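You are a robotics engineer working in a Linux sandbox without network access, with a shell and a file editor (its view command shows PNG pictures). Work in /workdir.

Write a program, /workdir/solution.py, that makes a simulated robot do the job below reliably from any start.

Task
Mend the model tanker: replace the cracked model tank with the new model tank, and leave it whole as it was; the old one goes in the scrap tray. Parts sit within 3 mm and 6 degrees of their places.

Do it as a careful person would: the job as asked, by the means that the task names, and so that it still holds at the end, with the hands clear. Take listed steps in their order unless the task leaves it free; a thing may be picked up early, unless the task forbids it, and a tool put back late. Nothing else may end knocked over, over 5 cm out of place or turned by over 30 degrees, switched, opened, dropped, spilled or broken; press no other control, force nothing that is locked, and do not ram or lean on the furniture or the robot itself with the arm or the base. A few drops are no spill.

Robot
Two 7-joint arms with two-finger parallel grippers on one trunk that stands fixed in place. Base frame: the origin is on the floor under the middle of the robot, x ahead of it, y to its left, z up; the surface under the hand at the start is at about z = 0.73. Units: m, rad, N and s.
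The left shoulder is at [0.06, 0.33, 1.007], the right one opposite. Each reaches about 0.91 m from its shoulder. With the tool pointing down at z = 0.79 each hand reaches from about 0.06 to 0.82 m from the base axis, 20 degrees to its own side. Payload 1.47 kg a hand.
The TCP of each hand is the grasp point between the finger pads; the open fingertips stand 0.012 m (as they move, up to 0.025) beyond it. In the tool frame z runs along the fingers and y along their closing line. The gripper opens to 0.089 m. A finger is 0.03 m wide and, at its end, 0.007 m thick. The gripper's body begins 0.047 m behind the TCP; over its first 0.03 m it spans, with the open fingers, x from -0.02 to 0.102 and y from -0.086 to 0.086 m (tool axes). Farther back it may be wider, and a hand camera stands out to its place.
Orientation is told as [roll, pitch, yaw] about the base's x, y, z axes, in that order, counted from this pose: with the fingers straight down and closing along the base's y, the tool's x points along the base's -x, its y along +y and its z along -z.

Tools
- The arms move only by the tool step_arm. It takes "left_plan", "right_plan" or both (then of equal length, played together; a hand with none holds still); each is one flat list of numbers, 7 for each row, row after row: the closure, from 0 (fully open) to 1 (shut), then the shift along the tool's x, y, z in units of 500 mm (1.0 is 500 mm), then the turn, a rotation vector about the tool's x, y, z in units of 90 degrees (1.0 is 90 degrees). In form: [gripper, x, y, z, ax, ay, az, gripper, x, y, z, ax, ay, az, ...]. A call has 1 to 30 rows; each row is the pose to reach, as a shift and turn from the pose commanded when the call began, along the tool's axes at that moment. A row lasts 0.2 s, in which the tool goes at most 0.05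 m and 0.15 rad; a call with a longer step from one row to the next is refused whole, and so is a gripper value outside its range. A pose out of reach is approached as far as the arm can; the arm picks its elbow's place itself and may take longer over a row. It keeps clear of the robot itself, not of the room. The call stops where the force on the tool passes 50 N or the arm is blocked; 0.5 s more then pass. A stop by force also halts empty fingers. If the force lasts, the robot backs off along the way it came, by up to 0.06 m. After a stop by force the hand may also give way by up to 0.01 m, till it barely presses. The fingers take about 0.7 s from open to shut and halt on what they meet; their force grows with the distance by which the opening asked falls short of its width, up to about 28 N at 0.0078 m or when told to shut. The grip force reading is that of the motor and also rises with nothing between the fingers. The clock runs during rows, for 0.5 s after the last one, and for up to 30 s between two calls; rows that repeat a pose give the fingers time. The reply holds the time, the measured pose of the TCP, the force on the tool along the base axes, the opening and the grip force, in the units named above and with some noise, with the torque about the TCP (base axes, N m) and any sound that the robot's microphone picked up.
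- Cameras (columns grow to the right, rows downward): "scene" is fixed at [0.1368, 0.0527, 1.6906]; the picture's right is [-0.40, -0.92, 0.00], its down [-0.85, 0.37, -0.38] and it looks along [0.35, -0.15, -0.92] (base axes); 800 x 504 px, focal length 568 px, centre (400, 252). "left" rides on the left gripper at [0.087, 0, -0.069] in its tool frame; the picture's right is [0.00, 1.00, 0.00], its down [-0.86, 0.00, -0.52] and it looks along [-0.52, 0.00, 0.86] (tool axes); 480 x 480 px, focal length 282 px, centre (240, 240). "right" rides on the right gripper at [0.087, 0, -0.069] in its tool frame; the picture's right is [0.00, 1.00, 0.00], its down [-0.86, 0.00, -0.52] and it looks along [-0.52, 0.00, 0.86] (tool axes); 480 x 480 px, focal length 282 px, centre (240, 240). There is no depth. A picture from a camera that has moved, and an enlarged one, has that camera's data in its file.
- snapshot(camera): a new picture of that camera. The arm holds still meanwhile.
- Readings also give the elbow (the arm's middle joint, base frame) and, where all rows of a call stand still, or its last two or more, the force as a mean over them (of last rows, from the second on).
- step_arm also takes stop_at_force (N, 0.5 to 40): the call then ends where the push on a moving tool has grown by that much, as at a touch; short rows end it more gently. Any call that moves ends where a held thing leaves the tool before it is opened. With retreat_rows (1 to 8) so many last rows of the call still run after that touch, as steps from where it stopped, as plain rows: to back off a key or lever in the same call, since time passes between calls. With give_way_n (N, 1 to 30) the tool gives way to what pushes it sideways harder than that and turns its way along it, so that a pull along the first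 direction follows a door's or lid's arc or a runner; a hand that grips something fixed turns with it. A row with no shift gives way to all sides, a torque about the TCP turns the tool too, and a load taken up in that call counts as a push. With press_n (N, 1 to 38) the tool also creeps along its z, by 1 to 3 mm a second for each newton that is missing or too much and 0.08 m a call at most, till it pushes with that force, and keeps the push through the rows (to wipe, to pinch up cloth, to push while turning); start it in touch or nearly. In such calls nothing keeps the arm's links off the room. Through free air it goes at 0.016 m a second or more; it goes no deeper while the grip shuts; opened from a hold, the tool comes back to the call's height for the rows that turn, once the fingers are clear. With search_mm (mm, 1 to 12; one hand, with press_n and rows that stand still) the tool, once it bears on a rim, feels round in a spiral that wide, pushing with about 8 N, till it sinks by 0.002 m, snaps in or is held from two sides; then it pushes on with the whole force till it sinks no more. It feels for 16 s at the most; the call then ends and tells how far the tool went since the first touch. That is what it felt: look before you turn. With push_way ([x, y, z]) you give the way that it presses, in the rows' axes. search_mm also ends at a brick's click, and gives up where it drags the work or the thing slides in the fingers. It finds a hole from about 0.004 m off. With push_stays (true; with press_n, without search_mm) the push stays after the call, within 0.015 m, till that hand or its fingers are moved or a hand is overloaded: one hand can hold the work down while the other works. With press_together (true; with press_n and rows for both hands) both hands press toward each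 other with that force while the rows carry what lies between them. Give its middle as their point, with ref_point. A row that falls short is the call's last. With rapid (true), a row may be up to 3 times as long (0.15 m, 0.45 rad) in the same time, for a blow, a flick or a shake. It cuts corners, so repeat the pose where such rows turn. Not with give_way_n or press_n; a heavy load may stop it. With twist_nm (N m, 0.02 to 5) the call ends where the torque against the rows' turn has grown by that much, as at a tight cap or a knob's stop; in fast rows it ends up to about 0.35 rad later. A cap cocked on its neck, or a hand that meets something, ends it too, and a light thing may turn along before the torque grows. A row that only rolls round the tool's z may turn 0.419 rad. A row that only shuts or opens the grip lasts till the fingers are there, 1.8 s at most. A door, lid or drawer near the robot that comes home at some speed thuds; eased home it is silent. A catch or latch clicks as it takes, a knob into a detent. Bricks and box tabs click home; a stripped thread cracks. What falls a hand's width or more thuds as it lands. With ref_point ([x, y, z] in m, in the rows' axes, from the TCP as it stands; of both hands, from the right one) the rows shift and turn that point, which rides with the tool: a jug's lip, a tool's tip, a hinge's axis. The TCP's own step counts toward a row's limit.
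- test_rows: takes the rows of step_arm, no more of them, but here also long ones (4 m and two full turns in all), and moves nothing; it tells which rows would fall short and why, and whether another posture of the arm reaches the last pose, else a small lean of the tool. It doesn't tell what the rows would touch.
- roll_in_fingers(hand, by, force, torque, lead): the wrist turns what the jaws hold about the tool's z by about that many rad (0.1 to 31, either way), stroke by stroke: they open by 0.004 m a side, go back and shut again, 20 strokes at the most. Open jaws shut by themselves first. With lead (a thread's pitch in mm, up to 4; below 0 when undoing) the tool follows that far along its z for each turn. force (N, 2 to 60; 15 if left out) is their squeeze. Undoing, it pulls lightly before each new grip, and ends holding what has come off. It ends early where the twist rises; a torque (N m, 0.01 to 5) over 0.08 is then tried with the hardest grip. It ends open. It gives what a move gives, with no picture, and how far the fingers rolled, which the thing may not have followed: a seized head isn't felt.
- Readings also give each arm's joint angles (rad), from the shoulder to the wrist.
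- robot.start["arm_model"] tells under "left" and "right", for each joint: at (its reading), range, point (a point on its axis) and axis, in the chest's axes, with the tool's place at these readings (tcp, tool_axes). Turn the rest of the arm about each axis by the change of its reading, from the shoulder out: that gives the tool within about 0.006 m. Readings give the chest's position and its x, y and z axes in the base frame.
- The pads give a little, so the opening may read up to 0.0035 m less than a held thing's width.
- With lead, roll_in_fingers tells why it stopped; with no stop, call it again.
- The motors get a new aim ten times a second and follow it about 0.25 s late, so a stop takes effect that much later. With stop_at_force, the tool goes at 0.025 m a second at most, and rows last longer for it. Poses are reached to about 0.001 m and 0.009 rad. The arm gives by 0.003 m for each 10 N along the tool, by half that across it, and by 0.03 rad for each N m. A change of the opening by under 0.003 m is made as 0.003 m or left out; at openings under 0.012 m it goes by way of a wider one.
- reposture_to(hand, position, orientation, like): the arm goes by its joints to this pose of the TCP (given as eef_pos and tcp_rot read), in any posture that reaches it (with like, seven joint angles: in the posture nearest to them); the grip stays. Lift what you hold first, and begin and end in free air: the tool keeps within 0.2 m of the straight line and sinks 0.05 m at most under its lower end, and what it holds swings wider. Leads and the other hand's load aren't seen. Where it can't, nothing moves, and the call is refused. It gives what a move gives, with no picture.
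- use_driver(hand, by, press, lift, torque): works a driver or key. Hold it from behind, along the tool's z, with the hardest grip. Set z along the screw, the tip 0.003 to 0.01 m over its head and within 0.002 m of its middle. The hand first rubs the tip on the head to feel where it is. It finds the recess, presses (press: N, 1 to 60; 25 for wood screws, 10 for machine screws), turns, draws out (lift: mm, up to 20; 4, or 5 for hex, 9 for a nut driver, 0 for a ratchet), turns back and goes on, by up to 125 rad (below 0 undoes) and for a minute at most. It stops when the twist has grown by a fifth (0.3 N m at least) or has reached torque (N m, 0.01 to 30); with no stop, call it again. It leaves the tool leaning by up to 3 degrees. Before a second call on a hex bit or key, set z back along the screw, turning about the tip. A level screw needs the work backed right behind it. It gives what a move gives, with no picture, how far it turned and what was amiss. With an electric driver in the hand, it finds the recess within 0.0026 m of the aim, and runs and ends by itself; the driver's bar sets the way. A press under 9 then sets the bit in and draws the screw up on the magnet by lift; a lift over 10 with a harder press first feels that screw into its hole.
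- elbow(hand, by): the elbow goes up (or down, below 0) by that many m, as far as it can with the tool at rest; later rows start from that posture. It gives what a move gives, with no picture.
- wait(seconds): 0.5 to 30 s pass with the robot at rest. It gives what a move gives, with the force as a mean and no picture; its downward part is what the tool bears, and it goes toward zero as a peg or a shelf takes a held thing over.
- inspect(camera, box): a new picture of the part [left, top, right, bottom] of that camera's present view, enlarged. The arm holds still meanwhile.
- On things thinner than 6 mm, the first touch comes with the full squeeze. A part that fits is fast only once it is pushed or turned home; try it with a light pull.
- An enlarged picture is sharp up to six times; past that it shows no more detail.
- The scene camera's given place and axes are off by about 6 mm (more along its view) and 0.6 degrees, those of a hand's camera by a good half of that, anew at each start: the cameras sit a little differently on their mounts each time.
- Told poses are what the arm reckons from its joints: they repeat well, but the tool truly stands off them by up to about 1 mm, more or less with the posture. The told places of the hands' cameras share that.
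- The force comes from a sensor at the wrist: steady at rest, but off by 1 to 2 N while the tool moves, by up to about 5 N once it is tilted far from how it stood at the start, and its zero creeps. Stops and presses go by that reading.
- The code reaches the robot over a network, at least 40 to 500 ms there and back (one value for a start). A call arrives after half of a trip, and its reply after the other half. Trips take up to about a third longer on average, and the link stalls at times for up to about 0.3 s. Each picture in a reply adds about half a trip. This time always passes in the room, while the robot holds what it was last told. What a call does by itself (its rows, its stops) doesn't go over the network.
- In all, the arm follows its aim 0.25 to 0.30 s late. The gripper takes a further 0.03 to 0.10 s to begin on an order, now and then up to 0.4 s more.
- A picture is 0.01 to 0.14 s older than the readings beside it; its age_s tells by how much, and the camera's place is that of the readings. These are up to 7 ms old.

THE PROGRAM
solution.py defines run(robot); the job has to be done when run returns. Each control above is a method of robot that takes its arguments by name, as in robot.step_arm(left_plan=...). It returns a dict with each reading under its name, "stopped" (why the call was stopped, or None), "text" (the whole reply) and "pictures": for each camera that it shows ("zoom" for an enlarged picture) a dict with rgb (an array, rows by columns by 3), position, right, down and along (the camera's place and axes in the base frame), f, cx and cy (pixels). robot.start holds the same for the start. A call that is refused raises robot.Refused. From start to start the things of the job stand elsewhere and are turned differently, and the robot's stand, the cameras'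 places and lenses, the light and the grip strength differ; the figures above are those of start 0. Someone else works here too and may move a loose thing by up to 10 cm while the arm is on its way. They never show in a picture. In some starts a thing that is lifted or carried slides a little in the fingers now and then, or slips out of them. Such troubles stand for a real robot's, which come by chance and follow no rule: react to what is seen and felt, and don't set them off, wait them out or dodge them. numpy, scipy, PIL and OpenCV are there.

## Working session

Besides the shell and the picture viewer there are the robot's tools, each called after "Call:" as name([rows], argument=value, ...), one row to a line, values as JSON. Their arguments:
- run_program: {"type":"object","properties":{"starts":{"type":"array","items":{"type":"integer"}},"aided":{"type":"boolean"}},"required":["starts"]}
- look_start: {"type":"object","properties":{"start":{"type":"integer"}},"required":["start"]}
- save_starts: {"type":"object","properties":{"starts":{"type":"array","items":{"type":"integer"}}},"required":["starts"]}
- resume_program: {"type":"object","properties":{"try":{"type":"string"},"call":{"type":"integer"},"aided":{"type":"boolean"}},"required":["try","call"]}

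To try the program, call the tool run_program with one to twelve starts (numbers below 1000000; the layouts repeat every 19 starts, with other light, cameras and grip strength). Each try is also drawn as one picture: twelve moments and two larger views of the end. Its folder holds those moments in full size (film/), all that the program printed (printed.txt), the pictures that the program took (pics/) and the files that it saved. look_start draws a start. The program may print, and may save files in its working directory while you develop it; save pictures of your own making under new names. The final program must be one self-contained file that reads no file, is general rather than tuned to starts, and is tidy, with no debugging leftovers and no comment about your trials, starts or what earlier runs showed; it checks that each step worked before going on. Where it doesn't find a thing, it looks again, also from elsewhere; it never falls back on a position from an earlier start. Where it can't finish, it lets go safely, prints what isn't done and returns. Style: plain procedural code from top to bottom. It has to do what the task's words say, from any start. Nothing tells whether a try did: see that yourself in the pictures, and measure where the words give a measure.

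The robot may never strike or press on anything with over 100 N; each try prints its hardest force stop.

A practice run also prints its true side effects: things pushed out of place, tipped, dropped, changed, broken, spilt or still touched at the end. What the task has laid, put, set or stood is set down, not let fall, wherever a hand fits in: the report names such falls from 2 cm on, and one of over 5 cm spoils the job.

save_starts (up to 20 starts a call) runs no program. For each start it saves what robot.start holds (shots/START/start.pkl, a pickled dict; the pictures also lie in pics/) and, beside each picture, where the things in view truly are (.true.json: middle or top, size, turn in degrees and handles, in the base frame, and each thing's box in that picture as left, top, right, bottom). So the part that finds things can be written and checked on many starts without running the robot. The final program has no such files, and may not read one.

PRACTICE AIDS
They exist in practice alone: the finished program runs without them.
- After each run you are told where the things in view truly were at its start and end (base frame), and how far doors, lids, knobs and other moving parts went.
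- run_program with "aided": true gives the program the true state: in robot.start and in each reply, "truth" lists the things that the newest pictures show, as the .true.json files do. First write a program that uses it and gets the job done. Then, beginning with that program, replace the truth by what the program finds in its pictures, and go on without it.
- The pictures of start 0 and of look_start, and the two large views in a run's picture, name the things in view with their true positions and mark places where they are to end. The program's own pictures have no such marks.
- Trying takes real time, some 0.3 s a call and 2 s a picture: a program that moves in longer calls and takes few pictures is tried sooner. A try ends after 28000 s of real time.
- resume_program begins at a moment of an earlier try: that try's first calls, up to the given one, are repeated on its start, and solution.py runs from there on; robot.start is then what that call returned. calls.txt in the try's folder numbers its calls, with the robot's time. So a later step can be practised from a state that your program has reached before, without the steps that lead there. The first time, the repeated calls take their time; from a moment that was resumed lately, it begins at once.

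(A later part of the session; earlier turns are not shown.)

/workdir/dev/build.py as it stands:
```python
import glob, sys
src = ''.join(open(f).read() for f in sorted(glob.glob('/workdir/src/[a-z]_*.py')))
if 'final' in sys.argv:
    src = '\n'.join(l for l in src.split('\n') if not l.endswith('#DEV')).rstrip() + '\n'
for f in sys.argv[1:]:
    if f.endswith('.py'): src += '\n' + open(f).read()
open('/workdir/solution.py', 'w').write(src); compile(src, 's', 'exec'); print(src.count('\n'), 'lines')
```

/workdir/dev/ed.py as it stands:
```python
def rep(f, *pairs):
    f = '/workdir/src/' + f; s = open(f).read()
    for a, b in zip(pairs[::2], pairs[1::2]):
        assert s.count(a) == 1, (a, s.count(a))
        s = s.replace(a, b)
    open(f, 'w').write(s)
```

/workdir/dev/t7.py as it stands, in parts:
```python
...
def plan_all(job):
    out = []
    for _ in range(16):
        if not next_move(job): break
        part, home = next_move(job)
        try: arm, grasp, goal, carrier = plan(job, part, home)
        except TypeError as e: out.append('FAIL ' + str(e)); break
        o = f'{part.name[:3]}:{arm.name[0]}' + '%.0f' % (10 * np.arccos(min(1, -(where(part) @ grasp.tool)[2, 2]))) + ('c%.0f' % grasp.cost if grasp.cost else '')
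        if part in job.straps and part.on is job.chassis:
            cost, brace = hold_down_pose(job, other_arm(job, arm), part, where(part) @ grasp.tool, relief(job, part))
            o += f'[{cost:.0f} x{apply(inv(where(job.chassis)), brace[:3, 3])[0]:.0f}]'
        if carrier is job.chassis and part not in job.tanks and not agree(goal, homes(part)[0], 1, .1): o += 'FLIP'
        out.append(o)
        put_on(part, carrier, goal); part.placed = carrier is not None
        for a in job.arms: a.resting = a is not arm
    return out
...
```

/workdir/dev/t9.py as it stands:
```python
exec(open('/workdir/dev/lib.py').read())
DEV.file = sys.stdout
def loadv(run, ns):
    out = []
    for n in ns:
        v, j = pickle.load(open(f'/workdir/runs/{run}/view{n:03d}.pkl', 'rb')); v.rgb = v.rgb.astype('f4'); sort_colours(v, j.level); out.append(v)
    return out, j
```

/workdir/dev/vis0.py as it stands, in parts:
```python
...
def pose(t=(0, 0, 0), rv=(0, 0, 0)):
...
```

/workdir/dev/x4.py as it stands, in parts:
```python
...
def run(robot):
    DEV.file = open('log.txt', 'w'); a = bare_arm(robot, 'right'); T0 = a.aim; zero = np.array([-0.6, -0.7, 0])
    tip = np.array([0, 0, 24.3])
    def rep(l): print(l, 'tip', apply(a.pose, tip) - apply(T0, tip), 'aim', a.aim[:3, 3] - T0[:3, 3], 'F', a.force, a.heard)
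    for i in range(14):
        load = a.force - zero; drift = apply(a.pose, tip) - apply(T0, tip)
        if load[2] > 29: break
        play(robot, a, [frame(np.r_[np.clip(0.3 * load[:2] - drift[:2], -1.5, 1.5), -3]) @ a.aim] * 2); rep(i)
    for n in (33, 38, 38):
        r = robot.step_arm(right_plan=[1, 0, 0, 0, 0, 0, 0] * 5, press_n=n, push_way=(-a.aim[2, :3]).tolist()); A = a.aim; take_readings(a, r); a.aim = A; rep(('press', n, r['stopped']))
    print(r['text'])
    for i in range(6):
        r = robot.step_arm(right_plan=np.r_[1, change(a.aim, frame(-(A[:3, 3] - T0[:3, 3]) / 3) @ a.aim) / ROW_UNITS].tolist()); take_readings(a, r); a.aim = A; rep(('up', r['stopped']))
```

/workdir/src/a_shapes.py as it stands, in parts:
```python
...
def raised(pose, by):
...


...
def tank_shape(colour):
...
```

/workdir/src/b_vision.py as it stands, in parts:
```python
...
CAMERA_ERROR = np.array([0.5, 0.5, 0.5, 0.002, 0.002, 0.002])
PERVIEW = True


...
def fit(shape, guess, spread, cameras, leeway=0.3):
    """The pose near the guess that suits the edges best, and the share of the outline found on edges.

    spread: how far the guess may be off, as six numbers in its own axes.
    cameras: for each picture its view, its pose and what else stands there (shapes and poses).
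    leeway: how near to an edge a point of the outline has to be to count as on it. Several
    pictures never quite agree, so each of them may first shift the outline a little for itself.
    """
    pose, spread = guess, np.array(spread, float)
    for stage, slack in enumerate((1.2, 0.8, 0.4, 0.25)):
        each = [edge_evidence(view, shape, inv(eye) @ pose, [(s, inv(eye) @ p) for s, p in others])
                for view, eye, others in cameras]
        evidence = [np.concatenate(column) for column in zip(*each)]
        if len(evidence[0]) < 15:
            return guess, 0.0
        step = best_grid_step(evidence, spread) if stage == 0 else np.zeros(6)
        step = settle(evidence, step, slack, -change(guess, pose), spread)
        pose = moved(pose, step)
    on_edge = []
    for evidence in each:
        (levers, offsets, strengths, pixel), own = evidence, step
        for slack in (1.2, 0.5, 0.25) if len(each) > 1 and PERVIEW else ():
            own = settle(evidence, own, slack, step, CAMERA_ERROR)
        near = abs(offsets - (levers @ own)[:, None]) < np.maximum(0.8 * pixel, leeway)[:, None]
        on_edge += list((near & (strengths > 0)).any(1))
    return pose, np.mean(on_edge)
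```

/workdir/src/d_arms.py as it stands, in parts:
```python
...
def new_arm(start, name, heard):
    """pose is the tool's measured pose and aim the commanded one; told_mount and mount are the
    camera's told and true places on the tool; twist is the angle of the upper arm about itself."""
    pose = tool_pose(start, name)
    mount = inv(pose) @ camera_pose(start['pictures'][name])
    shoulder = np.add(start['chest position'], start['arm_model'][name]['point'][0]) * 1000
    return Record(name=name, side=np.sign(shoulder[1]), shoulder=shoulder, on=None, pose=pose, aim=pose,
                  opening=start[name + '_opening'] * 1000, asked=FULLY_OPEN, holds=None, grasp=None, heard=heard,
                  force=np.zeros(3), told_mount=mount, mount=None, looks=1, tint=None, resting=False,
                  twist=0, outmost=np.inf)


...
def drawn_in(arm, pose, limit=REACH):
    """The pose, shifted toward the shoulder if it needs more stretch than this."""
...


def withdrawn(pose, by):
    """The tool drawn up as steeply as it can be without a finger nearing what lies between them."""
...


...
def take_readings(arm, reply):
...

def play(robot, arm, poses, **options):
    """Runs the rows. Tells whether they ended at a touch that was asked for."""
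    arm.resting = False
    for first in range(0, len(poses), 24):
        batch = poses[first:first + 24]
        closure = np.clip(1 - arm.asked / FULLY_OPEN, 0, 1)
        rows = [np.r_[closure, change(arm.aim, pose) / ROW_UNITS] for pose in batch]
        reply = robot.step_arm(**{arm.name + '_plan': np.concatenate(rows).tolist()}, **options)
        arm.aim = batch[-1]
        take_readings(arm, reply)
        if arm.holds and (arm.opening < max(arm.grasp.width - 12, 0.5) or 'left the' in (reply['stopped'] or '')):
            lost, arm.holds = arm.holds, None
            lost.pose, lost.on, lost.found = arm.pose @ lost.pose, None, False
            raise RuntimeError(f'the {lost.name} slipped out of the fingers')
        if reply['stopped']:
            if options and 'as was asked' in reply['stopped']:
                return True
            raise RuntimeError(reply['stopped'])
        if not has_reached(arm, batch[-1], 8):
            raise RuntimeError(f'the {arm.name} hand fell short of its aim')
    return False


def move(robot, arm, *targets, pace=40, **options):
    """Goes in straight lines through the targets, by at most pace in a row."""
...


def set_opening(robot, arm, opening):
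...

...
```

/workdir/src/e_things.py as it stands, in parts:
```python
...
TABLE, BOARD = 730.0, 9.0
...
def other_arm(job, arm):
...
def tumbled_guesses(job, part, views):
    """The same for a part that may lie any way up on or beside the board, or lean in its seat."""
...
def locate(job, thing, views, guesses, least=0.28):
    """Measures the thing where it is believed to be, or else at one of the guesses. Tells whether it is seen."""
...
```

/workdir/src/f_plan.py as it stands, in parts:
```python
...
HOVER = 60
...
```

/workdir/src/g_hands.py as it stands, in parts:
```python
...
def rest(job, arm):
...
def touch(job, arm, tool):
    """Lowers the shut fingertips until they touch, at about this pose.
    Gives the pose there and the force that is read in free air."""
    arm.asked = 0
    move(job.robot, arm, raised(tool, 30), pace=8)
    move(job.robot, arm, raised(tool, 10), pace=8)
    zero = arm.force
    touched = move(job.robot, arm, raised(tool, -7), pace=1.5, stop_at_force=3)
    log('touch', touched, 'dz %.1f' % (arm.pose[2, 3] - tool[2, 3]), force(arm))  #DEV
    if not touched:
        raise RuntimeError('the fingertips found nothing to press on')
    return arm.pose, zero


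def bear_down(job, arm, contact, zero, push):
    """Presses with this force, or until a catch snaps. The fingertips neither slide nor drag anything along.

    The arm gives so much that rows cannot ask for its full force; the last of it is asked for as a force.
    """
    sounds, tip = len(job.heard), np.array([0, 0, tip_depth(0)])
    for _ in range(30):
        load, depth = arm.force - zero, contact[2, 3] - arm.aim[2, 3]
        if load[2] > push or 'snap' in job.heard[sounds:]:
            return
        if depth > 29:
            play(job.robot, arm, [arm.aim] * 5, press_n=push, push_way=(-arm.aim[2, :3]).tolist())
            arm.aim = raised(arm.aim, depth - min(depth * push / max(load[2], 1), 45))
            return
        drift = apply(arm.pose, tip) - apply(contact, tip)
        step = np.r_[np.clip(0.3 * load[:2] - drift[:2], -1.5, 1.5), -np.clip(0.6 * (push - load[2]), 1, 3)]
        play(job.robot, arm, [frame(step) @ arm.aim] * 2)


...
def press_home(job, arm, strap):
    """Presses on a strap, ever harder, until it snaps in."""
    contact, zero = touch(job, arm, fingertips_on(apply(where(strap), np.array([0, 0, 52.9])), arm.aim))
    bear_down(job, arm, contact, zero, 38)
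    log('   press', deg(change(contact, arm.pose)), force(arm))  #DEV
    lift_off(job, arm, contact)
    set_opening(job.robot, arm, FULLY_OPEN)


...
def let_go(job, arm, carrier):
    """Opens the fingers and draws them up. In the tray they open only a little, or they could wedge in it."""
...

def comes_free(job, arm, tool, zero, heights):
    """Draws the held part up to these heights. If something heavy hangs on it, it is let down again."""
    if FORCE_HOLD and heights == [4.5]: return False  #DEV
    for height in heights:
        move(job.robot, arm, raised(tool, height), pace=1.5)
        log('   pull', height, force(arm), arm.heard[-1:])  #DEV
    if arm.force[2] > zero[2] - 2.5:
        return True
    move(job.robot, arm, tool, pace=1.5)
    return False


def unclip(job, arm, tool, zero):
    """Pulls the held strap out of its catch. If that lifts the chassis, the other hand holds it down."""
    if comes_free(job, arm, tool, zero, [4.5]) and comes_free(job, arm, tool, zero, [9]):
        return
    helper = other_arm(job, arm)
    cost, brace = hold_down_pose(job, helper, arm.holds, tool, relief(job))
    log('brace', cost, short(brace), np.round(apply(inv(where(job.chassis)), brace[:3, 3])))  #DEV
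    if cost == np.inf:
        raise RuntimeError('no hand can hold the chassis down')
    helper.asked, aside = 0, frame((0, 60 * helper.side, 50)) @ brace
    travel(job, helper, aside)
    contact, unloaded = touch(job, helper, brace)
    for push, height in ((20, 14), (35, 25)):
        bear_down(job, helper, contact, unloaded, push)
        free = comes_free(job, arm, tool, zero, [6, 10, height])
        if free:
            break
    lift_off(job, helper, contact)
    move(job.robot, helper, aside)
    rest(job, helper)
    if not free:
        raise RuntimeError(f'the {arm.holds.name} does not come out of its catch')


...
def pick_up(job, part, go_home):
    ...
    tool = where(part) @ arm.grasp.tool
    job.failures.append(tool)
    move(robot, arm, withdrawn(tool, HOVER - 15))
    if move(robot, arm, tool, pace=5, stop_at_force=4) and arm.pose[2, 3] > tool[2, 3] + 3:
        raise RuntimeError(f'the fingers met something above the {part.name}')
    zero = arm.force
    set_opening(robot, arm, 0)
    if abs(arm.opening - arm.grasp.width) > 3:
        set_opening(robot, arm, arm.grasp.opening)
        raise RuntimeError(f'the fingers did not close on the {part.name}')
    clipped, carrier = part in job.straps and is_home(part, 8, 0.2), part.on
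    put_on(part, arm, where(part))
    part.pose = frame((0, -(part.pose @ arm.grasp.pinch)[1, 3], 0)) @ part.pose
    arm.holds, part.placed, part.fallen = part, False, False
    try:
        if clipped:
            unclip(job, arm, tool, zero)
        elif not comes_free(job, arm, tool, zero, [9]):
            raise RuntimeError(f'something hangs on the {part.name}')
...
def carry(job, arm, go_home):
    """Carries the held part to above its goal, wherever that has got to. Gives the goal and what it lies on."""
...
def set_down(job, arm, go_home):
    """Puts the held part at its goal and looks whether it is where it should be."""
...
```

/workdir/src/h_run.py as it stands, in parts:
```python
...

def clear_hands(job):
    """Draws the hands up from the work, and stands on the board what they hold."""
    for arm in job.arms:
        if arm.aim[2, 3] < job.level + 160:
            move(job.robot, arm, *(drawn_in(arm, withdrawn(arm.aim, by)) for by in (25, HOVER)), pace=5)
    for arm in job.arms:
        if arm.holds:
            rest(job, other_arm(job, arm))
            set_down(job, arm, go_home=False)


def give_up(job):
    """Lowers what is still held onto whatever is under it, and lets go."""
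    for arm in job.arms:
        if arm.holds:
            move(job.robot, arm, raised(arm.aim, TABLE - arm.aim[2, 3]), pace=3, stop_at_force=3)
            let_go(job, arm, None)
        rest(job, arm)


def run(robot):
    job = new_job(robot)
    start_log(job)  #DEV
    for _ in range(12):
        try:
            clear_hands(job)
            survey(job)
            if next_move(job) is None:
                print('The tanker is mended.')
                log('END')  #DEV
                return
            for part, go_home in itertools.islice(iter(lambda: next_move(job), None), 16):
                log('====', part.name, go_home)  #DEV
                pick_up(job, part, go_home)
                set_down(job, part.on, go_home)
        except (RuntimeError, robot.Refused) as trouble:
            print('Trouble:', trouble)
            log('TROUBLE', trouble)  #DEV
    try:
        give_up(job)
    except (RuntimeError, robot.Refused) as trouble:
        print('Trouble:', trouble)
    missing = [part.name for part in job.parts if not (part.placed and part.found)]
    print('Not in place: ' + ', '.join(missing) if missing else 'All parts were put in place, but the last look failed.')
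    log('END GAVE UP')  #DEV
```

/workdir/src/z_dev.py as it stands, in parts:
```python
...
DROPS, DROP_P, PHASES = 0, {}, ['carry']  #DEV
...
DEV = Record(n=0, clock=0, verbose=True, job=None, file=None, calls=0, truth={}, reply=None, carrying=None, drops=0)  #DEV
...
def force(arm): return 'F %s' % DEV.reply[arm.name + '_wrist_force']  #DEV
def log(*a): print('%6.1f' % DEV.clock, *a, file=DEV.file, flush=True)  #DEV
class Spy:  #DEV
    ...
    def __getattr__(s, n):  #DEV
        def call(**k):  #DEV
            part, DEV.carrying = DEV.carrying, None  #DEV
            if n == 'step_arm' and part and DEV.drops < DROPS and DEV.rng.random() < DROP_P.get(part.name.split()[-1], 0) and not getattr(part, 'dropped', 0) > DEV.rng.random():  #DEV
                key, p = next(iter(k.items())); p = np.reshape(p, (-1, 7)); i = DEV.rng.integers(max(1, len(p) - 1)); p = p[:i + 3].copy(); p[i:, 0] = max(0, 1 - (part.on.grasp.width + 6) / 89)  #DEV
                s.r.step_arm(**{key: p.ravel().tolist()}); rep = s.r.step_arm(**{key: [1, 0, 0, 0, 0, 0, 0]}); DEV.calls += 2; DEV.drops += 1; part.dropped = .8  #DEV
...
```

```bash
cd /workdir; export OMP_NUM_THREADS=1 OPENBLAS_NUM_THREADS=1; python - <<'E'
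exec(open('dev/ed.py').read())
rep('b_vision.py', "PERVIEW = True\n", "", " and PERVIEW", "")
rep('g_hands.py', """        set_opening(robot, arm, arm.grasp.opening)
        raise RuntimeError(f'the fingers did not close""", """        set_opening(robot, arm, arm.grasp.opening)
        part.found = False
        raise RuntimeError(f'the fingers did not close""")
E
cat > /tmp/c7.py <<'E'
exec(open('/workdir/dev/t9.py').read())
vs, job = loadv('041_start69', [28, 29, 30, 31, 32, 33]); part = job.parts[1]
part.shape = tank_shape('red')
locate(job, part, vs[2:] + vs[:2], tumbled_guesses(job, part, vs[2:] + vs[:2]))
locate(job, job.chassis, vs[:2], [])
E
python /tmp/c7.py | cut -c1-100 | tail -32; grep -n -A12 "DROP rear" runs/041_start66/log.txt | cut -c1-150| head -16;  awk '$1>620 && $1<650' runs/041_start66/truth.txt | sed 's/cracked.*strap/strap/; s/scrap.*//' | cut -c1-260 | head -12
```

```text
   0.0    merits [0.9  0.89 0.89 0.89 0.88 0.88 0.88 0.88 0.88 0.87]
   0.0    judge new tank 0.31 0.35 at [ 716.2 -160.3  827.2   94.2    0.3] moved [-2.    0.17  0.65 
   0.0    judge new tank 0.46 0.70 at [ 718.6 -160.4  787.1   94.7    6.9] moved [-0.24  0.42 -1.48 
   0.0    judge new tank 0.46 0.70 at [ 718.9 -160.6  787.1   94.7    7.6] moved [-0.2  -0.3  -0.1  
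   0.0    judge new tank 0.30 0.49 at [ 743.6 -158.6  812.7   96.2   85.4] moved [ 0.55  1.21  4.31 
   0.0    judge new tank 0.49 0.50 at [ 742.5 -158.2  812.9   94.9   85.9] moved [ 0.45 -0.1   1.   
   0.0    judge new tank 0.56 0.39 at [ 739.9 -158.4  792.9   94.9   55. ] moved [ 1.39  4.17 -5.14 
   0.0    judge new tank 0.58 0.39 at [ 739.9 -158.2  792.7   94.9   55.1] moved [ 0.19  0.09 -0.16 
   0.0    judge new tank 0.44 0.75 at [ 713.2 -161.2  788.3   94.6    6.8] moved [-0.14 -1.01 -1.35 
   0.0    judge new tank 0.49 0.69 at [ 715.7 -161.3  787.5   94.6    6.2] moved [-0.23 -2.57 -0.5  
   0.0    judge new tank 0.36 0.47 at [ 745.5 -159.4  818.6   93.6   99.8] moved [-0.13  0.68  2.18 
   0.0    judge new tank 0.36 0.46 at [ 745.8 -158.8  818.6   94.1  100.9] moved [ 0.57  0.12 -0.37 
   0.0    judge new tank 0.52 0.43 at [ 732.3 -159.5  791.7   94.1   35.9] moved [ 0.16  5.05 -2.42 
   0.0    judge new tank 0.58 0.45 at [ 731.5 -160.2  790.4   94.1   33.2] moved [-0.61  1.46 -0.56 
   0.0    judge new tank 0.45 0.43 at [ 700.4 -161.1  793.6   95.6   38.8] moved [ 0.78 -2.05 -1.5  
   0.0    judge new tank 0.46 0.43 at [ 700.6 -161.1  793.5   95.5   38.8] moved [-0.01 -0.23 -0.05 
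   0.0    judge new tank 0.36 0.46 at [ 742.  -161.1  807.9   93.2   76.3] moved [-0.03  1.51  3.43 
   0.0    judge new tank 0.36 0.47 at [ 742.  -161.1  807.7   93.3   76.8] moved [ 0.02  0.19  0.04 
   0.0    judge new tank 0.52 0.80 at [ 718.3 -160.4  786.4   94.6    0.3] moved [-0.13 -1.5   0.83 
   0.0    judge new tank 0.51 0.79 at [ 718.4 -160.6  786.5   94.6    0.4] moved [-0.15 -0.07  0.03 
   0.0    judge new tank 0.29 0.32 at [ 719.  -160.4  786.5   89.8   18.1] moved [-0.47 -2.16  0.79 
   0.0    judge new tank 0.30 0.33 at [ 718.7 -160.1  787.2   90.5   17.1] moved [ 0.09  0.28  0.77 
   0.0    judge new tank 0.31 0.52 at [ 717.9 -159.   784.9   96.4   14.2] moved [ 0.94 -1.21 -1.15 
   0.0    judge new tank 0.29 0.58 at [ 717.2 -160.2  784.9   94.8   12.4] moved [-1.06  0.78  0.31 
   0.0 locate new tank 0.46 [ 718.3 -160.4  786.4   94.6    0.3] 
   0.0    judge chassis 0.46 0.85 at [ 715.3 -160.4  740.6  -85.     0.1] moved [-0.1  -1.49  1.45  
   0.0 locate chassis 0.42 [ 715.3 -160.4  740.6  -85.     0.1] 
788: 637.5 DROP rear strap
789- 640.9       c323 right [495.6 -95.4 863.3] off [ 0.4  0.4 21.3] F [0.9, 1.4, 2.3] open 35.2 elb -0.275 q3 -0.06  the held thing left the tool
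790- 640.9 TROUBLE the rear strap slipped out of the fingers
791- 643.9       c324 right [494.8 -95.7 922.1] off [-0.3 -0.4 -1.2] F [0.1, 0.0, -0.1] open 35.2 elb -0.288 q3 -0.06  
792- 644.7       c325 right [494.9 -95.  936.4] off [-0.2  0.3 -1.5] F [0.3, 0.0, 0.0] open 35.2 elb -0.2902 q3 -0.06  
793- 647.0       c326 right [ 499.5 -310.6 1059.7] off [-0.5 -0.6 -0.3] F [0.0, -0.2, 0.1] open 35.2 elb -0.3288 q3 0.01  
794- 652.3       c327 right [ 559.6 -264.1 1079.9] off [-0.4 -0.1 -0.1] F [0.0, -0.1, -0.4] open 35.2 elb -0.3319 q3 -0.33  
795- 653.5       c328 right [ 559.5 -264.2 1080. ] off [-0.5 -0.2  0. ] F [-0.2, -0.3, -0.3] open 88.8 elb -0.332 q3 -0.33 ['heard: thud, thud'] 
796- 657.5       c329 left [ 560.3  196.  1080.3] off [0.3 0.  0.3] F [-0.4, -0.7, -0.2] open 88.8 elb 0.324 q3 -0.20  
797- 657.5 view 71 c330
798- 657.5 view 72 c331
799- 657.5 board 0.74 [524. -34.] 5.0
800- 657.5    judge chassis 0.71 0.89 at [501.1 -59.4 740.  -98.9   0.1] moved [ 0.08  0.02  2.06 -0.06  0.05  0.14]
 620.6 c315 ed model tank [[535, -289, 769, -86, 0]] el tank strap [[508, -24, 814, 81, 0], [417, 69, 779, 172, 0]] anker chassis [[505, -41, 790, -99, 0]] ew model tank [[502, -59, 810, 81, 0]] 
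 622.7 c316 ed model tank [[535, -289, 769, -86, 0]] el tank strap [[508, -24, 814, 81, 0], [417, 69, 829, 172, 0]] anker chassis [[505, -41, 790, -99, 0]] ew model tank [[502, -59, 810, 81, 0]] 
 624.3 c317 ed model tank [[535, -289, 769, -86, 0]] el tank strap [[508, -24, 814, 81, 0], [417, 70, 829, 172, 0]] anker chassis [[505, -41, 790, -99, 0]] ew model tank [[502, -59, 810, 81, 0]] 
 624.3 c318 ed model tank [[535, -289, 769, -86, 0]] el tank strap [[508, -24, 814, 81, 0], [464, -29, 885, 11, 0]] anker chassis [[505, -41, 790, -99, 0]] ew model tank [[502, -59, 810, 81, 0]] 
 631.3 c319 ed model tank [[535, -289, 769, -86, 0]] el tank strap [[508, -24, 814, 81, 0], [497, -96, 873, -99, 0]] anker chassis [[505, -41, 790, -99, 0]] ew model tank [[502, -59, 810, 81, 0]] 
 635.1 c321 ed model tank [[535, -289, 769, -86, 0]] el tank strap [[508, -24, 814, 81, 0], [496, -96, 869, -99, 0]] anker chassis [[505, -41, 790, -99, 0]] ew model tank [[502, -59, 810, 81, 0]] 
 637.5 c323 ed model tank [[535, -289, 769, -86, 0]] el tank strap [[508, -24, 814, 81, 0], [497, -95, 815, -98, 1]] anker chassis [[505, -41, 790, -99, 0]] ew model tank [[502, -59, 810, 81, 0]] 
 640.9 c324 ed model tank [[535, -289, 769, -86, 0]] el tank strap [[508, -24, 814, 81, 0], [496, -95, 874, -99, 1]] anker chassis [[505, -41, 790, -99, 0]] ew model tank [[502, -59, 810, 81, 0]] 
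 643.9 c325 ed model tank [[535, -289, 769, -86, 0]] el tank strap [[508, -24, 814, 81, 0], [496, -94, 888, -98, 1]] anker chassis [[505, -41, 790, -99, 0]] ew model tank [[502, -59, 810, 81, 0]] 
 644.7 c326 ed model tank [[535, -289, 769, -86, 0]] el tank strap [[508, -24, 814, 81, 0], [499, -310, 1012, -45, 1]] anker chassis [[505, -41, 790, -99, 0]] ew model tank [[502, -59, 810, 81, 0]] 
 647.0 c327 ed model tank [[535, -289, 769, -86, 0]] el tank strap [[508, -24, 814, 81, 0], [559, -240, 1039, 90, 31]] anker chassis [[505, -41, 790, -99, 0]] ew model tank [[502, -59, 810, 81, 0]] 
```

```bash
cd /workdir; python - <<'E'
exec(open('dev/ed.py').read())
rep('d_arms.py', '''def play(robot''', '''def check_hold(arm, opening):
    """Tells from the fingers, which had this opening before, whether the held part has slipped."""
    part = arm.holds
    if arm.opening < 0.5:
        arm.holds, part.pose, part.on, part.found = None, arm.pose @ part.pose, None, False
        raise RuntimeError(f'the {part.name} slipped out of the fingers')
    if arm.opening < opening - 6:
        part.pose = raised(part.pose, 25)
        raise RuntimeError(f'the {part.name} slipped down to the fingertips')


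def play(robot''', '''        arm.aim = batch[-1]
        take_readings(arm, reply)
        if arm.holds and (arm.opening < max(arm.grasp.width - 12, 0.5) or 'left the' in (reply['stopped'] or '')):
            lost, arm.holds = arm.holds, None
            lost.pose, lost.on, lost.found = arm.pose @ lost.pose, None, False
            raise RuntimeError(f'the {lost.name} slipped out of the fingers')
''', '''        arm.aim, opening = batch[-1], arm.opening
        take_readings(arm, reply)
        if arm.holds:
            check_hold(arm, opening)
''')
rep('h_run.py', '''def clear_hands(job):''', '''def shed(job, arm):
    """Lowers the held part, however it hangs, until it touches something, and lets go."""
    part = arm.holds
    move(job.robot, arm, raised(arm.aim, TABLE - arm.aim[2, 3]), pace=3, stop_at_force=3)
    let_go(job, arm, None)
    part.found = False


def clear_hands(job):''', '''            rest(job, other_arm(job, arm))
            set_down(job, arm, go_home=False)
''', '''            rest(job, other_arm(job, arm))
            if arm.opening > arm.grasp.width - 6:
                set_down(job, arm, go_home=False)
            else:
                carry(job, arm, go_home=False)
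                shed(job, arm)
''', '''    """Lowers what is still held onto whatever is under it, and lets go."""
    for arm in job.arms:
        if arm.holds:
            move(job.robot, arm, raised(arm.aim, TABLE - arm.aim[2, 3]), pace=3, stop_at_force=3)
            let_go(job, arm, None)
''', '''    for arm in job.arms:
        if arm.holds:
            shed(job, arm)
''', "range(12)", "range(16)")
rep('z_dev.py', '''            if n == 'step_arm' and part and DEV.drops''', '''            if n == 'step_arm' and part and 'lug' in PHASES and 'strap' in part.name and DEV.drops < DROPS and not hasattr(part, 'dropped'):  #DEV
                key = next(iter(k)); part.dropped = 1; DEV.drops += 1; DEV.calls += 4; log('LUG')  #DEV
                for row in ([1, 0, 0, 8 / 500], [.15, 0, 0, 0], [.15, 0, 0, -23 / 500], [1, 0, 0, 0]): rep = s.r.step_arm(**{key: row + [0, 0, 0]})  #DEV
            elif n == 'step_arm' and part and DEV.drops''')
E
echo "DROPS, DROP_P, PHASES = 2, {}, ['lift', 'lug']" > dev/o_lug.py; python dev/build.py dev/o_lug.py; grep -h -B1 -A1 "slipped out" runs/036*/log.txt | cut -c1-220
```

```text
1806 lines
 244.6       c108 right [561.2 186.5 841. ] off [-0.4  0.5  0.1] F [0.2, -0.1, 0.3] open 9.9 elb -0.179 q3 0.42  stopped in row 5 (right hand): the held thing left the tool
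 244.6 TROUBLE the new tank slipped out of the fingers
 247.9       c109 right [560.5 186.6 901.4] off [-0.5  0.   0.4] F [-0.2, -0.2, 0.1] open 0.0 elb -0.1812 q3 0.43  
--
 324.3       c135 left [589.3 200.1 837. ] off [-0.1  0.1  0.4] F [-0.1, 0.4, 0.2] open 29.7 elb 0.331 q3 0.30  stopped in row 5 (left hand): the held thing left the tool
 324.3 TROUBLE the new tank slipped out of the fingers
 327.5       c136 left [591.4 199.5 897.3] off [0.2 0.2 0.3] F [0.0, -0.4, -0.4] open 0.0 elb 0.329 q3 0.31  
--
  82.9       c40 right [ 560.9 -170.   848.3] off [ 0.8  0.1 -0.8] F [-0.2, -0.2, -0.1] open 16.8 elb -0.2369 q3 -0.56  stopped in row 16 (right hand): the held thing left the tool
  82.9 TROUBLE the rear strap slipped out of the fingers
  86.2       c41 right [ 560.4 -169.8  907.7] off [-0.5  0.2 -0.6] F [0.1, -0.5, 0.0] open 0.0 elb -0.255 q3 -0.59  
```

Call:
run_program(starts=[71,72], aided=true)

```text
start 71: the program ran to its end; ended at 694 s after 326 calls; force stops 0; side effects: none; picture: runs/042_start71/film.png
truly, at the start (base frame, m): model tanker chassis middle [0.621, -0.015, 0.79], turned -70.0 degrees; new model tank middle [0.623, 0.244, 0.765], turned -147.0 degrees; tanker ladder middle [0.627, -0.032, 0.842], turned -70.0 degrees; model tank strap middle [0.615, 0.001, 0.814], turned -70.0 degrees; model tank strap middle [0.64, -0.066, 0.814], turned -70.0 degrees; cracked model tank middle [0.627, -0.032, 0.81], turned -70.0 degrees; scrap tin top [0.551, -0.262, 0.743], turned -94.0 degrees; scrap tray middle [0.551, -0.262, 0.751], turned -94.0 degrees; tanker project board middle [0.577, -0.003, 0.739], turned -94.0 degrees
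truly, at the end (base frame, m): model tanker chassis middle [0.621, -0.015, 0.79], turned -70.0 degrees; new model tank middle [0.628, -0.031, 0.81], turned -70.0 degrees; tanker ladder middle [0.628, -0.031, 0.842], turned -70.0 degrees; model tank strap middle [0.615, 0.002, 0.814], turned -70.0 degrees; model tank strap middle [0.64, -0.065, 0.814], turned 110.0 degrees; cracked model tank middle [0.55, -0.263, 0.769], turned -93.0 degrees; scrap tin top [0.551, -0.262, 0.743], turned -94.0 degrees; scrap tray middle [0.551, -0.262, 0.751], turned -94.0 degrees; tanker project board middle [0.577, -0.003, 0.739], turned -94.0 degrees
Trouble: the right hand fell short of its aim
Trouble: the rear strap found no firm place to stand
Trouble: the rear strap found no firm place to stand
Trouble: the rear strap is not where it was
Trouble: the front strap slipped down to the fingertips
The tanker is mended.

start 72: the program ran to its end; ended at 865 s after 361 calls; force stops 2, the hardest at 52 N; side effects: none; picture: runs/042_start72/film.png
truly, at the start (base frame, m): model tanker chassis middle [0.594, 0.002, 0.79], turned -103.0 degrees; new model tank middle [0.546, 0.243, 0.765], turned -108.0 degrees; tanker ladder middle [0.589, -0.016, 0.842], turned -103.0 degrees; model tank strap middle [0.598, 0.019, 0.814], turned -103.0 degrees; model tank strap middle [0.581, -0.051, 0.814], turned -103.0 degrees; cracked model tank middle [0.589, -0.016, 0.81], turned -103.0 degrees; scrap tin top [0.558, -0.281, 0.743], turned -89.0 degrees; tanker project board middle [0.565, -0.021, 0.739], turned -89.0 degrees; scrap tray middle [0.558, -0.281, 0.751], turned -89.0 degrees
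truly, at the end (base frame, m): model tanker chassis middle [0.438, 0.258, 0.79], turned 63.0 degrees; new model tank middle [0.446, 0.274, 0.809], turned 63.0 degrees; tanker ladder middle [0.446, 0.274, 0.842], turned 63.0 degrees; model tank strap middle [0.43, 0.242, 0.813], turned 63.0 degrees; model tank strap middle [0.462, 0.306, 0.813], turned 63.0 degrees; cracked model tank middle [0.557, -0.282, 0.769], turned -88.0 degrees; scrap tin top [0.558, -0.281, 0.743], turned -89.0 degrees; scrap tray middle [0.558, -0.281, 0.751], turned -89.0 degrees; tanker project board middle [0.565, -0.021, 0.739], turned -89.0 degrees
Trouble: the right hand fell short of its aim
Trouble: the rear strap found no firm place to stand
Trouble: stopped in row 1 (left hand): the force on the tool passed its limit at 50 N (the readings are from after the stop); the commanded pose is now the measured one
Trouble: the front strap slipped down to the fingertips
Trouble: stopped in row 2 (left hand): the force on the tool passed its limit at 52 N (the readings are from after the stop); the commanded pose is now the measured one
The tanker is mended.
```

```bash
cd /workdir; dev/sum.sh 042 | cut -c1-520; n=$(grep -n "LUG" runs/042_start72/log.txt | tail -1 | cut -d: -f1); sed -n "$((n-32)),$((n+22))p" runs/042_start72/log.txt | grep -v -E "judge|view" | cut -c1-190; grep -o -E "^ *[0-9.]+ c[0-9]+|chassis [^a-z]*" runs/042_start72/truth.txt | paste - - | awk '{k=$4$5$6$7$8; if(k!=p)print; p=k}' | head -50 | cut -c1-80
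```

```text
== 042_start71

 19.1 ladder False R.0 p9:-0.1 R.0 st-0.1 pk 
 65.3 rear strap False R.0 <pop> p4.5:-0.1 p9:-0.7 !! the right hand fell short of its aim R.0 HOLD[7.8, 0.0, -8.7, 0.0, -0.4, 0.0] st11.1 !! the rear strap found no firm place to stand R.0 HOLD[0.1, -0.0, -3.5, 0.0, 0.1, 0.0] st7.1 !! the rear strap found no firm place to stand R.0 HOLD[-2.0, 0.0, -14.4, 0.0, 1.7, 0.0] st-7.4 {rear s0.08} {rear s0.07} !! the rear strap is not where it was {chassis s0.43} 
 171.3 rear strap False L.0 p9:-0.2 L.0 st-0.6 pk 
 217.1 rear strap False R.7 p9:-0.5 R.7 st-0.8 pk 
 257.1 front strap False L.0 p4.5:-6.1 BR <pop> p6:-0.2 p10:-0.2 p14:-0.1 !! the front strap slipped down to the fingertips L.0 HOLD[-1.4, 0.1, -4.4, 0.0, -0.2, 0.0] {chassis s0.47} 
 368.8 front strap False L.0 p9:-0.3 L.0 st-1.2 pk 
 408.8 cracked tank True R.0 p9:-0.7 R.0 st0.7 OK -1.4 -1.4 -1.3 
 444.2 new tank True L.0 p9:-0.9 L.0 d0.9 OK 0.0 0.1 -0.8 
 490.4 front strap True L.0 p9:-0.3 L.0 d0.7 <snap> P28.0 OK 0.1 0.1 0.5 
 553.5 rear strap True L.2 p9:-0.4 L.1 d1.0 <snap> P20.7 OK -0.2 0.0 0.6 
 626.2 ladder True R.0 p9:-0.2 R.0 d-0.3 OK -0.5 0.4 0.5 END
== 042_start72

 21.1 ladder False L.0 p9:-0.3 L.0 st-1.0 pk 
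 73.7 rear strap False R.0 <pop> p4.5:0.0 p9:-0.2 !! the right hand fell short of its aim R.0 HOLD[0.7, -0.1, -7.0, -0.0, 0.7, -0.0] st14.7 !! the rear strap found no firm place to stand R.0 HOLD[0.3, -0.1, -14.5, -0.0, -0.0, -0.0] st0.3 pk 
 148.3 front strap False L.0 <pop> p4.5:0.0 p9:-0.7 <snap> !! stopped in row 1 (left hand): the force on the tool passed its limit at 50 N (the readings are from after the stop); the commanded pose is now the measu !! the front strap slipped down to the fingertips L.0 HOLD[1.1, 0.1, -5.3, 0.0, 0.4, -0.0] !! stopped in row 2 (left hand): the force on the tool passed its limit at 52 N (the readings are from after the stop); the commanded pose is now the measu L.0 
 286.0 front strap False L.4 p4.5:-6.5 BR <pop> p6:-0.3 p10:-0.3 p14:-0.4 HOLD[0.4, -0.0, -6.4, -0.0, -0.4, 0.0] L.3 HOLD[0.6, 0.0, -6.4, -0.0, 0.0, -0.0] st-0.8 pk 
 375.7 cracked tank True L.2 p9:-0.6 L.1 st0.1 pk 
 412.1 cracked tank True R.0 p9:-1.2 R.0 HOLD[0.1, 0.0, 5.3, 0.0, -0.1, -0.0] st-1.1 OK 1.1 1.2 -1.3 
 451.8 new tank True L.2 p9:-0.7 L.2 d-0.1 {chassis s0.40} OK 0.3 0.9 -0.6 
 509.4 front strap True L.2 p9:-0.5 L.2 d5.0 d7.0 d6.0 d6.0 d0.5 <snap> P24.2 OK 0.6 0.5 -0.1 
 646.5 rear strap True R.0 p9:-0.4 R.0 st-0.4 pk 
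 693.2 rear strap True L.0 p9:-0.6 L.0 d0.4 <snap> P23.3 OK 0.2 0.4 0.2 
 766.8 ladder True L.0 p9:-0.4 L.0 HOLD[0.1, -0.0, -2.9, 0.0, -0.0, -0.0] d5.9 d0.1 OK -0.5 0.2 0.0 END
 148.3 locate new tank 0.83 [545.  242.6 738.5  71.9   0. ] ERR [-1.  -0.4  0.2] yaw -0.1 tilt 0
 148.3 locate rear strap 0.81 [ 462.9 -121.7  739.3  -13.3    0. ] ERR [-1.1  0.3 -0. ] yaw -0.3 tilt 0
 148.3 locate ladder 0.90 [ 487.3   69.8  740.2 -103.     0. ] ERR [-0.7 -0.2  1.1] yaw 0.0 tilt 0
 148.3 locate cracked tank 0.74 [ 587.8  -15.5  784.3 -103.3    0. ] ERR [-1.2  0.5  1. ] yaw 0.7 tilt 0
 148.3 locate front strap 0.72 [ 595.9   18.9  784.8 -103.4    0. ] ERR [-1.1 -0.2  0.5] yaw 0.6 tilt 0
 148.3 board 0.69 [564. -22.] 1.0
 148.3 ==== front strap False
 148.3 plan front strap 10.5 left tilt 0.00 0.00 w 62 c 0 cam -1.0 to [ 656.   166.   739.1 -103.3    0. ] None stretch [560, 549]
 158.8       c63 right [ 499.8 -310.2 1060.4] off [-0.2 -0.2  0.4] F [0.0, 0.6, -0.2] open 88.8 elb -0.3301 q3 -0.02  
 164.6       c64 left [588.9  40.7 910. ] off [ 0.3  0.9 -0.3] F [0.4, 0.2, -0.3] open 79.9 elb 0.234 q3 -0.05  
 166.5       c65 left [596.4  19.4 893.5] off [ 0.5  0.6 -0.7] F [0.2, -0.1, -0.6] open 79.9 elb 0.2219 q3 -0.07  
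 166.5 locate chassis 0.78 [ 589.1  -15.1  738.9 -103.5    0. ] ERR [0.3 1.4 0.3] yaw 0.5 tilt 0
 166.5 locate front strap 0.78 [ 597.6   19.9  783.8 -103.4    0. ] ERR [ 0.6  0.9 -0.5] yaw 0.6 tilt 0
 168.7       c67 left [598.4  20.  878.3] off [0.9 0.1 0.2] F [-0.2, 0.4, -0.6] open 79.9 elb 0.2199 q3 -0.07  
 171.6       c68 left [597.8  20.9 832.6] off [ 0.3  1.  -0.5] F [-0.1, 0.3, -0.2] open 79.9 elb 0.2141 q3 -0.07  
 173.8       c69 left [597.6  20.9 833.3] off [0.1 1.  0.2] F [-0.1, 0.5, -0.3] open 62.4 elb 0.2141 q3 -0.07  
 175.6       c70 left [597.1  21.2 838.6] off [-0.4  1.3  1. ] F [-2.0, 2.0, 0.0] open 62.4 elb 0.2149 q3 -0.07 ['heard: pop'] 
 175.6    pull 4.5 F [-2.0, 2.0, 0.0] ['pop']
 177.4       c71 left [598.   20.3 841.9] off [ 0.5  0.4 -0.2] F [-0.2, 0.1, -0.7] open 62.4 elb 0.2149 q3 -0.07  
 177.4    pull 9 F [-0.2, 0.1, -0.7] ['pop']
 177.4 LUG
 183.4       c75 left [598.2  20.6 858.5] off [  0.7   0.7 -34.6] F [0.0, 0.0, 0.0] open 60.5 elb 0.2171 q3 -0.08 ['heard: snap'] stopped in row 1 (left hand): the force on the tool passed i
 183.4 TROUBLE stopped in row 1 (left hand): the force on the tool passed its limit at 50 N (the readings are from after the stop); the commanded pose is now the measured one
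 186.8       c76 left [598.6  20.7 918.5] off [0.6 0.  0. ] F [0.1, 0.2, -6.6] open 35.1 elb 0.224 q3 -0.08  
 186.8 TROUBLE the front strap slipped down to the fingertips
 186.8 plan front strap 8.5 left tilt 0.01 0.00 w 62 c 0 cam -1.0 to [464.  190.  739.   31.5   0. ] None stretch [578, 363]
 193.1       c77 left [497.9 146.  922.1] off [-0.   0.1 -0.7] F [0.2, 0.4, -6.5] open 35.1 elb 0.3061 q3 0.21  
 196.2       c78 left [465.  182.2 900. ] off [ 1.8 -7.3 26.4] F [-20.1, -4.0, 42.2] open 35.1 elb 0.3149 q3 0.18  
 196.2 hold front strap [0.53] [ 1.07  0.1  -5.29  0.02  0.36 -0.  ]
 199.2       c80 left [466.  181.  899.7] off [ 1.8 -4.4 84. ] F [-3.0, 0.4, 0.6] open 35.1 elb 0.3149 q3 0.18  stopped in row 2 (left hand): the force on the tool passed its limit at 52 N (
 199.2 TROUBLE stopped in row 2 (left hand): the force on the tool passed its limit at 52 N (the readings are from after the stop); the commanded pose is now the measured one
 199.2 plan front strap 7.8 left tilt 0.03 0.00 w 62 c 0 cam -1.0 to [464.  190.  739.   31.5   0. ] None stretch [389, 363]
 201.0       c81 left [464.7 181.2 898.3] off [ 2.9 -7.5 19.5] F [-11.5, -6.6, 30.3] open 35.1 elb 0.3151 q3 0.18  
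 201.0 hold front strap [0.56] [ 1.01 -0.01 -1.27  0.01 -0.11  0.  ]
 204.2       c83 left [466.5 181.8 898.3] off [ 3.  -3.1 81.5] F [-0.9, 0.2, -0.9] open 35.1 elb 0.3151 q3 0.18  stopped in row 2 (left hand): touch
 206.7       c84 left [466.1 182.8 899.2] off [-0.4  1.   0.9] F [0.1, 0.4, -0.5] open 79.7 elb 0.3159 q3 0.18  
 208.4       c85 left [465.2 183.7 957.4] off [-0.2  0.1 -0.9] F [0.6, 0.7, -0.4] open 79.7 elb 0.32 q3 0.17  
 211.8       c86 left [ 330.2  399.9 1056.8] off [ 0.2 -0.1 -0.2] F [0.4, -0.1, 0.0] open 79.7 elb 0.2939 q3 -0.00  
 216.3       c87 left [ 599.6  207.9 1010.6] off [-0.4 -0.1  0.6] F [0.0, 0.5, 0.1] open 79.7 elb 0.3201 q3 -0.17  
 217.8       c88 left [ 599.7  208.1 1009.7] off [-0.3  0.1 -0.3] F [-0.2, 0.4, -0.2] open 88.8 elb 0.3201 q3 -0.17  
 223.7       c89 right [ 600.2 -251.7 1009.6] off [ 0.2  0.3 -0.4] F [-0.4, 0.1, -0.3] open 88.8 elb -0.3279 q3 -0.19  
   0.0 c1	chassis [[594, 2, 790, -103, 0]] 
  90.0 c36	chassis [[594, 1, 790, -103, 0]] 
  91.9 c37	chassis [[593, 1, 790, -104, 0]] 
 173.8 c70	chassis [[592, 2, 790, -104, 0]] 
 183.4 c76	chassis [[594, 2, 846, -104, 0]] 
 186.8 c77	chassis [[498, 163, 850, 89, 0]] 
 193.1 c78	chassis [[490, 195, 833, 31, 12]] 
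 196.2 c79	chassis [[491, 195, 833, 31, 13]] 
 196.2 c80	chassis [[492, 194, 833, 31, 13]] 
 199.2 c81	chassis [[492, 194, 832, 31, 14]] 
 201.0 c82	chassis [[493, 194, 832, 31, 15]] 
 201.0 c83	chassis [[494, 195, 832, 31, 15]] 
 204.2 c84	chassis [[440, 259, 790, 63, 1]] 
 309.2 c115	chassis [[439, 259, 791, 63, 1]] 
 311.1 c116	chassis [[440, 259, 790, 63, 1]] 
 326.6 c123	chassis [[440, 259, 789, 63, 1]] 
 338.9 c131	chassis [[440, 259, 790, 63, 1]] 
 549.6 c219	chassis [[439, 259, 790, 63, 1]] 
 568.4 c228	chassis [[439, 258, 790, 63, 1]] 
 618.0 c252	chassis [[438, 257, 790, 63, 1]] 
 636.5 c262	chassis [[438, 257, 789, 63, 1]] 
 638.0 c263	chassis [[439, 257, 790, 63, 1]] 
 736.9 c304	chassis [[438, 257, 790, 63, 1]] 
 738.5 c305	chassis [[438, 258, 790, 63, 1]] 
 756.7 c315	chassis [[438, 258, 789, 63, 1]] 
 758.1 c316	chassis [[438, 258, 790, 63, 1]] 
```

```bash
cd /workdir; python - <<'E'
exec(open('dev/ed.py').read())
rep('d_arms.py', '''def check_hold(arm, opening):
    """Tells from the fingers, which had this opening before, whether the held part has slipped."""
    part = arm.holds
    if arm.opening < 0.5:
        arm.holds, part.pose, part.on, part.found = None, arm.pose @ part.pose, None, False
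        raise RuntimeError(f'the {part.name} slipped out of the fingers')
    if arm.opening < opening - 6:
        part.pose = raised(part.pose, 25)
        raise RuntimeError(f'the {part.name} slipped down to the fingertips')
''', '''def note_slip(robot, arm):
    """Shuts fingers that have given way, to learn whether the part still hangs between them. Gives that in words."""
    part = arm.holds
    take_readings(arm, robot.step_arm(**{arm.name + '_plan': [1, 0, 0, 0, 0, 0, 0]}))
    if arm.opening > 0.5:
        part.pose = raised(part.pose, 25)
        return f'the {part.name} slipped down to the fingertips'
    arm.holds, part.pose, part.on, part.found = None, arm.pose @ part.pose, None, False
    return f'the {part.name} slipped out of the fingers'
''', '''        if arm.holds:
            check_hold(arm, opening)
''', '''        if arm.holds and arm.opening < max(opening - 6, 0.5):
            raise RuntimeError(note_slip(robot, arm))
''', '''    camera's told and true places on the tool; twist is the angle of the upper arm about itself."""''',
'''    camera's told and true places on the tool; twist is the angle of the upper arm about itself;
    tare is the force that was read just before the hand last gripped or touched something."""''',
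"force=np.zeros(3), told_mount=mount, mount=None, looks=1, tint=None, resting=False,\n                  twist=0, outmost=np.inf)",
"force=np.zeros(3), tare=np.zeros(3), told_mount=mount, mount=None, looks=1, tint=None,\n                  resting=False, twist=0, outmost=np.inf)")
rep('g_hands.py', '''    """Lowers the shut fingertips until they touch, at about this pose.
    Gives the pose there and the force that is read in free air."""''', '''    """Lowers the shut fingertips until they touch, at about this pose. Gives the pose there."""''',
'''    zero = arm.force
    touched''', '''    arm.tare = arm.force
    touched''', "return arm.pose, zero", "return arm.pose", "def bear_down(job, arm, contact, zero, push)", "def bear_down(job, arm, contact, push)",
"arm.force - zero, contact", "arm.force - arm.tare, contact", "contact, zero = touch(", "contact = touch(", "bear_down(job, arm, contact, zero, 38)", "bear_down(job, arm, contact, 38)",
"def comes_free(job, arm, tool, zero, heights)", "def comes_free(job, arm, tool, heights)", "arm.force[2] > zero[2] - 2.5", "arm.force[2] > arm.tare[2] - 2.5",
"def unclip(job, arm, tool, zero)", "def unclip(job, arm, tool)", "comes_free(job, arm, tool, zero, [4.5]) and comes_free(job, arm, tool, zero, [9])", "comes_free(job, arm, tool, [4.5]) and comes_free(job, arm, tool, [9])",
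"contact, unloaded = touch(", "contact = touch(", "contact, unloaded, push)", "contact, push)", "tool, zero, [6, 10, height]", "tool, [6, 10, height]",
'''    zero = arm.force
    set_opening''', '''    arm.tare = arm.force
    set_opening''', "unclip(job, arm, tool, zero)", "unclip(job, arm, tool)", "comes_free(job, arm, tool, zero, [9])", "comes_free(job, arm, tool, [9])")
rep('h_run.py', '''    """Draws the hands up from the work, and stands on the board what they hold."""
    for arm in job.arms:
        if arm.aim[2, 3] < job.level + 160:
            move(job.robot, arm, *(drawn_in(arm, withdrawn(arm.aim, by)) for by in (25, HOVER)), pace=5)
''', '''    """Draws the hands up from the work and stands on the board what they hold, unless something heavy hangs on it."""
    for arm in job.arms:
        for by in (20, HOVER - 20) if arm.aim[2, 3] < job.level + 160 else ():
            move(job.robot, arm, drawn_in(arm, withdrawn(arm.aim, by)), pace=5)
            if arm.holds and arm.force[2] < arm.tare[2] - 4:
                shed(job, arm)
''', "range(16)", "range(14)")
rep('z_dev.py', "[1, 0, 0, 8 / 500], [.15, 0, 0, 0], [.15, 0, 0, -23 / 500]", "[1, 0, 0, 4 / 500], [.15, 0, 0, 0], [.15, 0, 0, -22 / 500]", "'strap' in part.name and DEV.drops", "'strap' in part.name and DEV.job.parts[1].placed and DEV.drops")
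E
grep -n "zero\b" src/*.py; python dev/build.py dev/o_lug.py
```

```text
src/b_vision.py:50:            test = np.flatnonzero(keep & ((owners != index) | (other_shape is not shape)))
src/c_find.py:130:    chosen = np.flatnonzero((heights.max(1) > 0) & (heights.max(1) < 0.6))[:720]
src/f_plan.py:135:        spots += [(costs[index], frame((*places[index], 0)) @ pose) for index in np.flatnonzero(bare[body].all(1))]
1808 lines
```

Call:
run_program(starts=[72], aided=true)

```text
start 72: the program ran to its end; ended at 701 s after 298 calls; force stops 0; side effects: none; picture: runs/043_start72/film.png
truly, at the start (base frame, m): model tanker chassis middle [0.594, 0.002, 0.79], turned -103.0 degrees; new model tank middle [0.546, 0.243, 0.765], turned -108.0 degrees; tanker ladder middle [0.589, -0.016, 0.842], turned -103.0 degrees; model tank strap middle [0.598, 0.019, 0.814], turned -103.0 degrees; model tank strap middle [0.581, -0.051, 0.814], turned -103.0 degrees; cracked model tank middle [0.589, -0.016, 0.81], turned -103.0 degrees; scrap tin top [0.558, -0.281, 0.743], turned -89.0 degrees; tanker project board middle [0.565, -0.021, 0.739], turned -89.0 degrees; scrap tray middle [0.558, -0.281, 0.751], turned -89.0 degrees
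truly, at the end (base frame, m): model tanker chassis middle [0.593, 0.002, 0.79], turned -103.0 degrees; new model tank middle [0.589, -0.015, 0.81], turned 77.0 degrees; tanker ladder middle [0.588, -0.015, 0.842], turned -103.0 degrees; model tank strap middle [0.597, 0.02, 0.814], turned -103.0 degrees; model tank strap middle [0.58, -0.05, 0.814], turned -103.0 degrees; cracked model tank middle [0.557, -0.279, 0.769], turned -89.0 degrees; scrap tray middle [0.558, -0.281, 0.751], turned -89.0 degrees; tanker project board middle [0.565, -0.021, 0.739], turned -89.0 degrees
Trouble: the front strap slipped down to the fingertips
Trouble: the rear strap slipped down to the fingertips
The tanker is mended.
```

```bash
cd /workdir; python dev/build.py
```

```text
1806 lines
```

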